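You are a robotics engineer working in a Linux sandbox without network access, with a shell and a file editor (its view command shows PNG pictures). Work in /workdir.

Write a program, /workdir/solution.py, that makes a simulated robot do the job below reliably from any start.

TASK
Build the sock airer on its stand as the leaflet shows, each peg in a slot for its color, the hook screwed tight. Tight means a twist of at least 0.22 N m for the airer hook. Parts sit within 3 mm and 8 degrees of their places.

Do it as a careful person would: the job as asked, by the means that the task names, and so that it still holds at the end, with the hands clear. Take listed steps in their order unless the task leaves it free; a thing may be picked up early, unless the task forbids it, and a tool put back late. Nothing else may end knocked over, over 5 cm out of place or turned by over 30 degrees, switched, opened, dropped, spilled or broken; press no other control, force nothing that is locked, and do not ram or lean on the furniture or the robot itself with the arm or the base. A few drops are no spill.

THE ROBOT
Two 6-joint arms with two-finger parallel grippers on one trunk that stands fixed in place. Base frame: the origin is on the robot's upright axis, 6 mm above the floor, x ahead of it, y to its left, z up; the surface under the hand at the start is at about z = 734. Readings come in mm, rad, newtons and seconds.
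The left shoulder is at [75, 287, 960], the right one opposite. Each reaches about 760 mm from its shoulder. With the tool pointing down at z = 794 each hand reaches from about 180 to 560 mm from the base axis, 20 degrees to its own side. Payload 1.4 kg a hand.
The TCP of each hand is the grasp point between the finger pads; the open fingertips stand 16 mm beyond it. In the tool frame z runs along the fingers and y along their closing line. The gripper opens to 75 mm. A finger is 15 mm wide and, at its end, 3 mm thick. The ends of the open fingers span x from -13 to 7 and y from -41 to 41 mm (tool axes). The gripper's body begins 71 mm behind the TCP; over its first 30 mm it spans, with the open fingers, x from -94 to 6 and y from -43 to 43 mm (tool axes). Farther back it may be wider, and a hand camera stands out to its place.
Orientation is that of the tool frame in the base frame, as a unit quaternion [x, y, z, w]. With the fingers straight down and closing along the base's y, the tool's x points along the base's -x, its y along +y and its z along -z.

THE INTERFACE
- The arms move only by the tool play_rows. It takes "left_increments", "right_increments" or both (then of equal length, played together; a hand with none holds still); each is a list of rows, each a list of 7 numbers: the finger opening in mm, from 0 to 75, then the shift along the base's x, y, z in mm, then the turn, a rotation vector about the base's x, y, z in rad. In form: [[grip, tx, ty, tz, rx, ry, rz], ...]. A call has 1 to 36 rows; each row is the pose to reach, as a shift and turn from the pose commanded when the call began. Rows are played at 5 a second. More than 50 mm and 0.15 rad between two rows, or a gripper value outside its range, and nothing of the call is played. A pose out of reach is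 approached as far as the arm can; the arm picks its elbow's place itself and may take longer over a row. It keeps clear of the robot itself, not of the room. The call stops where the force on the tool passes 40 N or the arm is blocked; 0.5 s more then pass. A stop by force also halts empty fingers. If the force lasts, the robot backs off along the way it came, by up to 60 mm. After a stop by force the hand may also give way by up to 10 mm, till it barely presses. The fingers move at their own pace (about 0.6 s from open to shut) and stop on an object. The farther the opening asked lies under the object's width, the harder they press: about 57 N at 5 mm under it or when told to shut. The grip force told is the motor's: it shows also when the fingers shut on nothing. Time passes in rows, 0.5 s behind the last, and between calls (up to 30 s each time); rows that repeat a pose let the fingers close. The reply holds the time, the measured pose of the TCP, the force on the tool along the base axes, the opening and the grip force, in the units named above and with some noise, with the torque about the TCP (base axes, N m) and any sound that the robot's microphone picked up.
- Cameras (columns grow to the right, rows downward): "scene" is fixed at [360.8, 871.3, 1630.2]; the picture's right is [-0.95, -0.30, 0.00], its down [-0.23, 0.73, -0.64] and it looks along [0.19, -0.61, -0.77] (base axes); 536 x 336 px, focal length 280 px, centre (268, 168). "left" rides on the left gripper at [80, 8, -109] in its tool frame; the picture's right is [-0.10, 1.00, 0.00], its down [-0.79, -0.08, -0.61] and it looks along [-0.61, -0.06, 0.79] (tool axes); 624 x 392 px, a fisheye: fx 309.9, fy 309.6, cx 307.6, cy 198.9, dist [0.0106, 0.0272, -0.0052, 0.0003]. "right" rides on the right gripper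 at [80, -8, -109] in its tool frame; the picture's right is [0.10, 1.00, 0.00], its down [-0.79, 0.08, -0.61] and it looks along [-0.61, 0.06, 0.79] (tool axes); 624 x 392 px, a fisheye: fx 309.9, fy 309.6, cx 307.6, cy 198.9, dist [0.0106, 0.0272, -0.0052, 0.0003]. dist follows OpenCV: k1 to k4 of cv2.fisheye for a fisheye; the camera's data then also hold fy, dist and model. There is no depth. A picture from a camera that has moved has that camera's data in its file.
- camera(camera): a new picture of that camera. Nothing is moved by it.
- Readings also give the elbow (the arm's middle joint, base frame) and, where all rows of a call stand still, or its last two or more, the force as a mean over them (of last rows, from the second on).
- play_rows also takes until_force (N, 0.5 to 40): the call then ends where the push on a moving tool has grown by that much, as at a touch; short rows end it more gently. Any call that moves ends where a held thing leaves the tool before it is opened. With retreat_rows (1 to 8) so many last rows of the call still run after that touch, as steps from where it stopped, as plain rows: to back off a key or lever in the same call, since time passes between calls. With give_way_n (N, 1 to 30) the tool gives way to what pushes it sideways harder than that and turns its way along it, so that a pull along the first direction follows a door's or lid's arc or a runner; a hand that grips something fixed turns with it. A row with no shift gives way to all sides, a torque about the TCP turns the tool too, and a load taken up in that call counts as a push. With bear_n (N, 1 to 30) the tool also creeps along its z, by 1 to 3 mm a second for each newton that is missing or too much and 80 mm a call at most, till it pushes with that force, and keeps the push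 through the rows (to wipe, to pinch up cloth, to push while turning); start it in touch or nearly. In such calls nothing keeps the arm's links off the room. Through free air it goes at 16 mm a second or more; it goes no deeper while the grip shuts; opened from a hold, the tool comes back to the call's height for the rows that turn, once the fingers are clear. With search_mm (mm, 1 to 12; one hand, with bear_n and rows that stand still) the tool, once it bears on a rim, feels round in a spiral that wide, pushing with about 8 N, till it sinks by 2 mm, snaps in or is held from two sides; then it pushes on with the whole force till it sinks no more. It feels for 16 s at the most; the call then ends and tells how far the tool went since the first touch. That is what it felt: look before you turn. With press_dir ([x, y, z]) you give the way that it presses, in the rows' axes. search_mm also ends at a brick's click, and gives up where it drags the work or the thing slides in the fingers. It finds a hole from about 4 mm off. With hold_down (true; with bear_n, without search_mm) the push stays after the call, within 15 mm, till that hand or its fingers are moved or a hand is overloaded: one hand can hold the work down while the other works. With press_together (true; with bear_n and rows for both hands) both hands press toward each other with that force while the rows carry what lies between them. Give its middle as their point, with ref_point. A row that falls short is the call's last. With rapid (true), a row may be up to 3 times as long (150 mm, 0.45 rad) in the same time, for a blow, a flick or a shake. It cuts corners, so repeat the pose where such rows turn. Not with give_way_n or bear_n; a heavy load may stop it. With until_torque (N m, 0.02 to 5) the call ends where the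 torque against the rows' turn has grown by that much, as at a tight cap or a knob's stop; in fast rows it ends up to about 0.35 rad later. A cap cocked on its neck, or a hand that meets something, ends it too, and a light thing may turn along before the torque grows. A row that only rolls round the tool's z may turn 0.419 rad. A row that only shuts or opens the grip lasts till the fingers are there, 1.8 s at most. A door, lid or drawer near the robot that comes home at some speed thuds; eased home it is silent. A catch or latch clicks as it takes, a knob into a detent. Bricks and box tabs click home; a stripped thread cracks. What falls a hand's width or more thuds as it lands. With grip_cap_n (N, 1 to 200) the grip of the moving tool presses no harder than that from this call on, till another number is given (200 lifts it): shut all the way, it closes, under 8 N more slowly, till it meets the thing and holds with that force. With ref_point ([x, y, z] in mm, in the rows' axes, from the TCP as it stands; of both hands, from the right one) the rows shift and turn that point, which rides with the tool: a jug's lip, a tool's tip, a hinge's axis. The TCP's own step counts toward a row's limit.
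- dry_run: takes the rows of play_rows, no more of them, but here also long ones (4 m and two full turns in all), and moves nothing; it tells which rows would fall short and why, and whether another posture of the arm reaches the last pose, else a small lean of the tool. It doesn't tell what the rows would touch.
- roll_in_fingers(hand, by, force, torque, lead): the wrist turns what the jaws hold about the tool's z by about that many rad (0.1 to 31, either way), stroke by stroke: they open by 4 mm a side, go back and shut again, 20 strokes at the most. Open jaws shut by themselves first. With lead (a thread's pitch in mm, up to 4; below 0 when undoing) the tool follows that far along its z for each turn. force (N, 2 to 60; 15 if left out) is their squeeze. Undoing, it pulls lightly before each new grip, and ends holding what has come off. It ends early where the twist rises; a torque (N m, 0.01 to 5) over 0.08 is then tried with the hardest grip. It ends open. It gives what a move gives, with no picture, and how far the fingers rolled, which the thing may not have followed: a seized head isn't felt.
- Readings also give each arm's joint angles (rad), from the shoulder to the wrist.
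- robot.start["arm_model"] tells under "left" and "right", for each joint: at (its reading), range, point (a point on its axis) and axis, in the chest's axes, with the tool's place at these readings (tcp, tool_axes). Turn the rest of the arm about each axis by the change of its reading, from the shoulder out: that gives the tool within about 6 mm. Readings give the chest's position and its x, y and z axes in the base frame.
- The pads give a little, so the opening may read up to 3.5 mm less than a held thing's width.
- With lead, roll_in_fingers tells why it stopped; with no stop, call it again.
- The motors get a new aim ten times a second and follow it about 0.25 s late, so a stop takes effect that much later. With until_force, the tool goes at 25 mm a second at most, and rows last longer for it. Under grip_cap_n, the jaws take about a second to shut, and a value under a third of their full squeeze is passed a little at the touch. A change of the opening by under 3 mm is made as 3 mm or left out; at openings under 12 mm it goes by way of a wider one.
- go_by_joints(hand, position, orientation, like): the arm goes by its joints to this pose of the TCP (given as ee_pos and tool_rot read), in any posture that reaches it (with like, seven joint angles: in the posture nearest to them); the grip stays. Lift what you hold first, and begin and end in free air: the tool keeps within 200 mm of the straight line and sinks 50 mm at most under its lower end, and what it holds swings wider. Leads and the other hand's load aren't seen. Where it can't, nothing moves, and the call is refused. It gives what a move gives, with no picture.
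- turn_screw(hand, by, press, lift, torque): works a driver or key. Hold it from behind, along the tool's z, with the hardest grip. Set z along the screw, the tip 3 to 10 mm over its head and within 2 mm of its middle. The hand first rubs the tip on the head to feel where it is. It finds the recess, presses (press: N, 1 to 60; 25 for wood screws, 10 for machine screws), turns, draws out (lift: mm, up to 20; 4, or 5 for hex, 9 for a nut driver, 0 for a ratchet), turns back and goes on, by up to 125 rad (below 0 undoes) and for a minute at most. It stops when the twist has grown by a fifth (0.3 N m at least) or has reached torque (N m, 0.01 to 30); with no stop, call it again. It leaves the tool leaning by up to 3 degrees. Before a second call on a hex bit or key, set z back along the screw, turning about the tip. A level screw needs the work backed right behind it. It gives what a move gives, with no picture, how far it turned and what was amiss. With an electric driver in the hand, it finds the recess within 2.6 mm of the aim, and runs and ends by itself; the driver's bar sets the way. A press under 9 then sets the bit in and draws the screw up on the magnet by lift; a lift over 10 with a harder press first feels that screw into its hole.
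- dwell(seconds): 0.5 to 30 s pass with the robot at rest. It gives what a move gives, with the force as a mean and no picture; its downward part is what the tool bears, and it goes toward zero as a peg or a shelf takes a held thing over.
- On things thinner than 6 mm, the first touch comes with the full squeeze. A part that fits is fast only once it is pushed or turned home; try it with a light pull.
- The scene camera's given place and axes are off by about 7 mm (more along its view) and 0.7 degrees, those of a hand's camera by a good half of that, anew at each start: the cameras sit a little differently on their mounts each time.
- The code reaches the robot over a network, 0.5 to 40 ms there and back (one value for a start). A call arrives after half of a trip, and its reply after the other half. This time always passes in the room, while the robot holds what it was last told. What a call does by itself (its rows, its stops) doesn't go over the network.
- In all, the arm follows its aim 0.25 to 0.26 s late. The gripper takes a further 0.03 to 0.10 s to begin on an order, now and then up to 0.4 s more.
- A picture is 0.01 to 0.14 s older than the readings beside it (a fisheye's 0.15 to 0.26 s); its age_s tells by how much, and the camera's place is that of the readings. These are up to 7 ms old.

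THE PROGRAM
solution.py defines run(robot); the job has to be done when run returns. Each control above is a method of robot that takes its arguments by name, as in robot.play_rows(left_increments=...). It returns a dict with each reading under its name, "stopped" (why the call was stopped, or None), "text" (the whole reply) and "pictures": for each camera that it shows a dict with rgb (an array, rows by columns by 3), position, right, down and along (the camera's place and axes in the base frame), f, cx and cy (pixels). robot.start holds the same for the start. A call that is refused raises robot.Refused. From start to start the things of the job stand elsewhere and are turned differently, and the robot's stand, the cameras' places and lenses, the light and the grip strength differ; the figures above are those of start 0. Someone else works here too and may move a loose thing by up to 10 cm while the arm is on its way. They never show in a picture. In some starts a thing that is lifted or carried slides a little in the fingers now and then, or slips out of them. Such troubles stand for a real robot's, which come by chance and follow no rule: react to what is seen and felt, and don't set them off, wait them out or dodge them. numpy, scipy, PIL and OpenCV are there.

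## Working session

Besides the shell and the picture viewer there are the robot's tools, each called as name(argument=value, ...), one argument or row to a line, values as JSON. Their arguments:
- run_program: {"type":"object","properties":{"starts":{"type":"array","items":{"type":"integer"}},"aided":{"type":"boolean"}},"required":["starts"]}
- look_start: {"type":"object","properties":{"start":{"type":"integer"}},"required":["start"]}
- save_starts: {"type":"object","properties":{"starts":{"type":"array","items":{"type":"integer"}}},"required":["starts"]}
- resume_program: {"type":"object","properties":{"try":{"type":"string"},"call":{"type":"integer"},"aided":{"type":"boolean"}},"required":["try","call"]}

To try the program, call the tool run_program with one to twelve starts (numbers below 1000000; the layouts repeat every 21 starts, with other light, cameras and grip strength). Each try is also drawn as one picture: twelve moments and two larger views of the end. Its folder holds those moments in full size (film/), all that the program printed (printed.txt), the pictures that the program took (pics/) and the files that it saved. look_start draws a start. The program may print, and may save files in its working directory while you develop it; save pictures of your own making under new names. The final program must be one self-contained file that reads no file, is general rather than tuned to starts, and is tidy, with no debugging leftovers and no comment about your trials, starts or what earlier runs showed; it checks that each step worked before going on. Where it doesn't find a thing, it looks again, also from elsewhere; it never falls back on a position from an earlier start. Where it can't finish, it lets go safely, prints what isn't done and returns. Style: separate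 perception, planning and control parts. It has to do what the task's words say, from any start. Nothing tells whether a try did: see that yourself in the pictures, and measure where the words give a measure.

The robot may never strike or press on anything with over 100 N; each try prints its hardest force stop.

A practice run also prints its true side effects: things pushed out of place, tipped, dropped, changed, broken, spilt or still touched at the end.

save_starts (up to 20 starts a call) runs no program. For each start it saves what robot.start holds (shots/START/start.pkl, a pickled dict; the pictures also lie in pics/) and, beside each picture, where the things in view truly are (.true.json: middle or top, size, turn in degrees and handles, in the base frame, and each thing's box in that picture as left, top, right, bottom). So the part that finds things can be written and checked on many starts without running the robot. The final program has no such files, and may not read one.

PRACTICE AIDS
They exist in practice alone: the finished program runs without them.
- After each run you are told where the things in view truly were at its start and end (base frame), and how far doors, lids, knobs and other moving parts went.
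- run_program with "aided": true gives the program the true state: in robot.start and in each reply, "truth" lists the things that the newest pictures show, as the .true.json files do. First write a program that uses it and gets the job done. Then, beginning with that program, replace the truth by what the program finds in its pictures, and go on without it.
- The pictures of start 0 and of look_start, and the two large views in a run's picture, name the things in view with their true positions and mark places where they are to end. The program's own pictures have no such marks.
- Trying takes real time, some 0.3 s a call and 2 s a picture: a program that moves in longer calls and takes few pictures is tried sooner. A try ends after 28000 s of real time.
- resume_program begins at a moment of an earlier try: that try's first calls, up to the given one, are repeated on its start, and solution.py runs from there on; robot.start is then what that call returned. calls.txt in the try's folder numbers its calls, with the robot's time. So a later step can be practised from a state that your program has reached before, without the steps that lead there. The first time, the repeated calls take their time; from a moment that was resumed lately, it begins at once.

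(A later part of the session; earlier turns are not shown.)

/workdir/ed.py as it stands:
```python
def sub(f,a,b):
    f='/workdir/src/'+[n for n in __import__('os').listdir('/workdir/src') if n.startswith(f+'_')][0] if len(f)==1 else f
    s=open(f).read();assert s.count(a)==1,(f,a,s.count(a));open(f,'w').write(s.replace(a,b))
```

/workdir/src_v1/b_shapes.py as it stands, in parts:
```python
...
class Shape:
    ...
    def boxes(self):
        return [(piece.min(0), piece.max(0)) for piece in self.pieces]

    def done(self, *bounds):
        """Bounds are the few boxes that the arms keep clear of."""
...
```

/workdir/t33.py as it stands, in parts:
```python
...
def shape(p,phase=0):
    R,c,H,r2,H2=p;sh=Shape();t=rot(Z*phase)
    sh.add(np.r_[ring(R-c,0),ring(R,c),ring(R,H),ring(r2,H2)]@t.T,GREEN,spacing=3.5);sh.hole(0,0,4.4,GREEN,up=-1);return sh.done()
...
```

View /workdir/v/m.png

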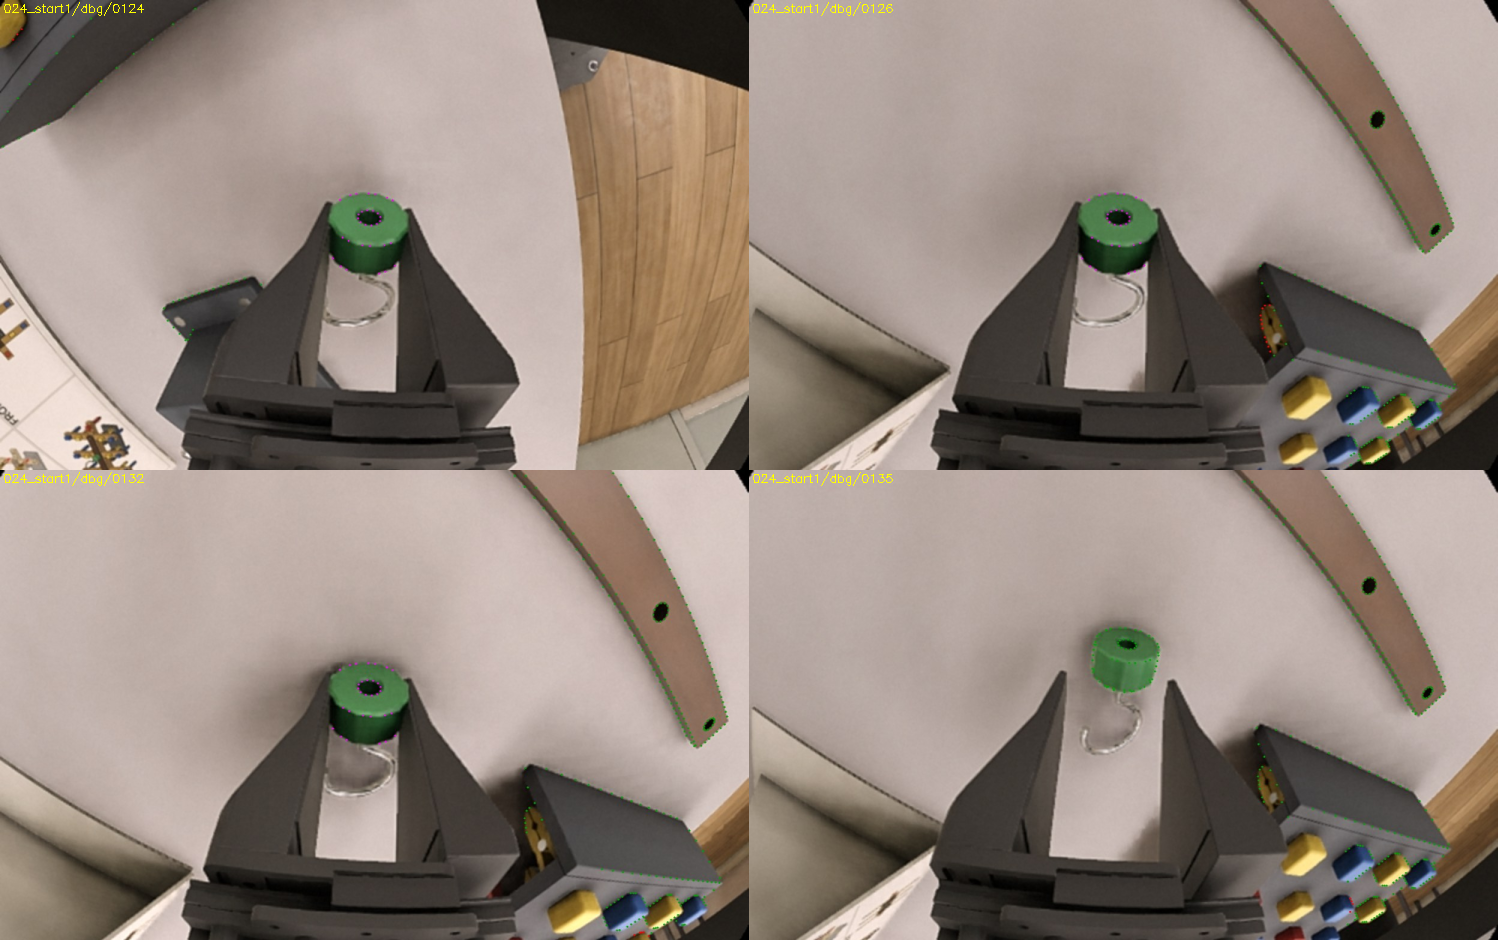

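```bash
cd /workdir && python - <<'E'
from ed import sub
sub('b','''    return shape.done(shape.boxes()[0], (WIRE''','''    return shape.done(((-12.5, -12.5, 0), (12.5, 12.5, KNOB_TOP)), (WIRE''')
sub('h','''    stations = [*sources, *goals, *stops]
''','''    if not goals or not len(grasps.tools):
        return np.inf, None
    stations = [*sources, *goals, *stops]
''')
E
```

```text
(no output)
```

resume_program(
  try="023_start1",
  call=112,
  aided=true,
)

```text
start 1: the program crashed; ended at 438 s after 151 calls; force stops 0; side effects: airer spine is still touched; picture: runs/025_start1/film.png
truly, at the start (base frame, mm): airer spine middle [566.0, 324.0, 755.0], turned -1.0 degrees; cross bar middle [481.0, 219.0, 737.0], turned 11.0 degrees; cross bar middle [559.0, 590.0, 737.0], turned -30.0 degrees; cross bar middle [596.0, 436.0, 737.0], turned 168.0 degrees; cover strip middle [585.0, -79.0, 736.0], turned 89.0 degrees; red hanging peg middle [451.0, -277.0, 774.0], turned -96.0 degrees; red hanging peg middle [359.0, -213.0, 774.0], turned -96.0 degrees; yellow hanging peg middle [316.0, -155.0, 774.0], turned -96.0 degrees; yellow hanging peg middle [304.0, -260.0, 774.0], turned -96.0 degrees; yellow hanging peg middle [347.0, -319.0, 774.0], turned -96.0 degrees; yellow hanging peg middle [414.0, -166.0, 774.0], turned -96.0 degrees; yellow hanging peg middle [402.0, -271.0, 774.0], turned -96.0 degrees; yellow hanging peg middle [445.0, -330.0, 774.0], turned -96.0 degrees; blue hanging peg middle [310.0, -207.0, 774.0], turned -96.0 degrees; blue hanging peg middle [298.0, -313.0, 774.0], turned -96.0 degrees; blue hanging peg middle [365.0, -160.0, 774.0], turned -96.0 degrees
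truly, at the end (base frame, mm): airer spine middle [494.0, 73.0, 867.0], turned -95.0 degrees; cross bar middle [386.0, 536.0, 737.0], turned 92.0 degrees; cross bar middle [559.0, 590.0, 737.0], turned -30.0 degrees; cross bar middle [596.0, 436.0, 737.0], turned 168.0 degrees; cover strip middle [457.0, -458.0, 736.0], turned -21.0 degrees; red hanging peg middle [451.0, -277.0, 774.0], turned -96.0 degrees; yellow hanging peg middle [304.0, -260.0, 774.0], turned -96.0 degrees; yellow hanging peg middle [347.0, -319.0, 774.0], turned -96.0 degrees; yellow hanging peg middle [402.0, -271.0, 774.0], turned -96.0 degrees; yellow hanging peg middle [445.0, -330.0, 774.0], turned -96.0 degrees; blue hanging peg middle [298.0, -313.0, 774.0], turned -96.0 degrees; blue hanging peg middle [353.0, -266.0, 774.0], turned -96.0 degrees; blue hanging peg middle [396.0, -324.0, 774.0], turned -96.0 degrees; airer hook middle [558.0, -388.0, 768.0], turned 68.0 degrees; sock airer leaflet middle [799.0, -31.0, 864.0], turned -111.0 degrees
Traceback (most recent call last):
  File "solution.py", line 7, in run
    J.deliver([J.spine],lambda:J.seats(J.stand,SPINE_SEAT,22));bars=list(J.bars)
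    ~~~~~~~~~^^^^^^^^^^^^^^^^^^^^^^^^^^^^^^^^^^^^^^^^^^^^^^^^^
  File "/workdir/src/m_builder.py", line 66, in deliver
    self.carry_out(legs[0])
    ~~~~~~~~~~~~~~^^^^^^^^^
  File "/workdir/src/l_worker.py", line 107, in carry_out
    self.put(hand, leg.goal)
    ~~~~~~~~^^^^^^^^^^^^^^^^
  File "/workdir/src/l_worker.py", line 88, in put
    raise Trouble(f'the {body.name} does not go into its place')
airer.Trouble: the spine does not go into its place
```

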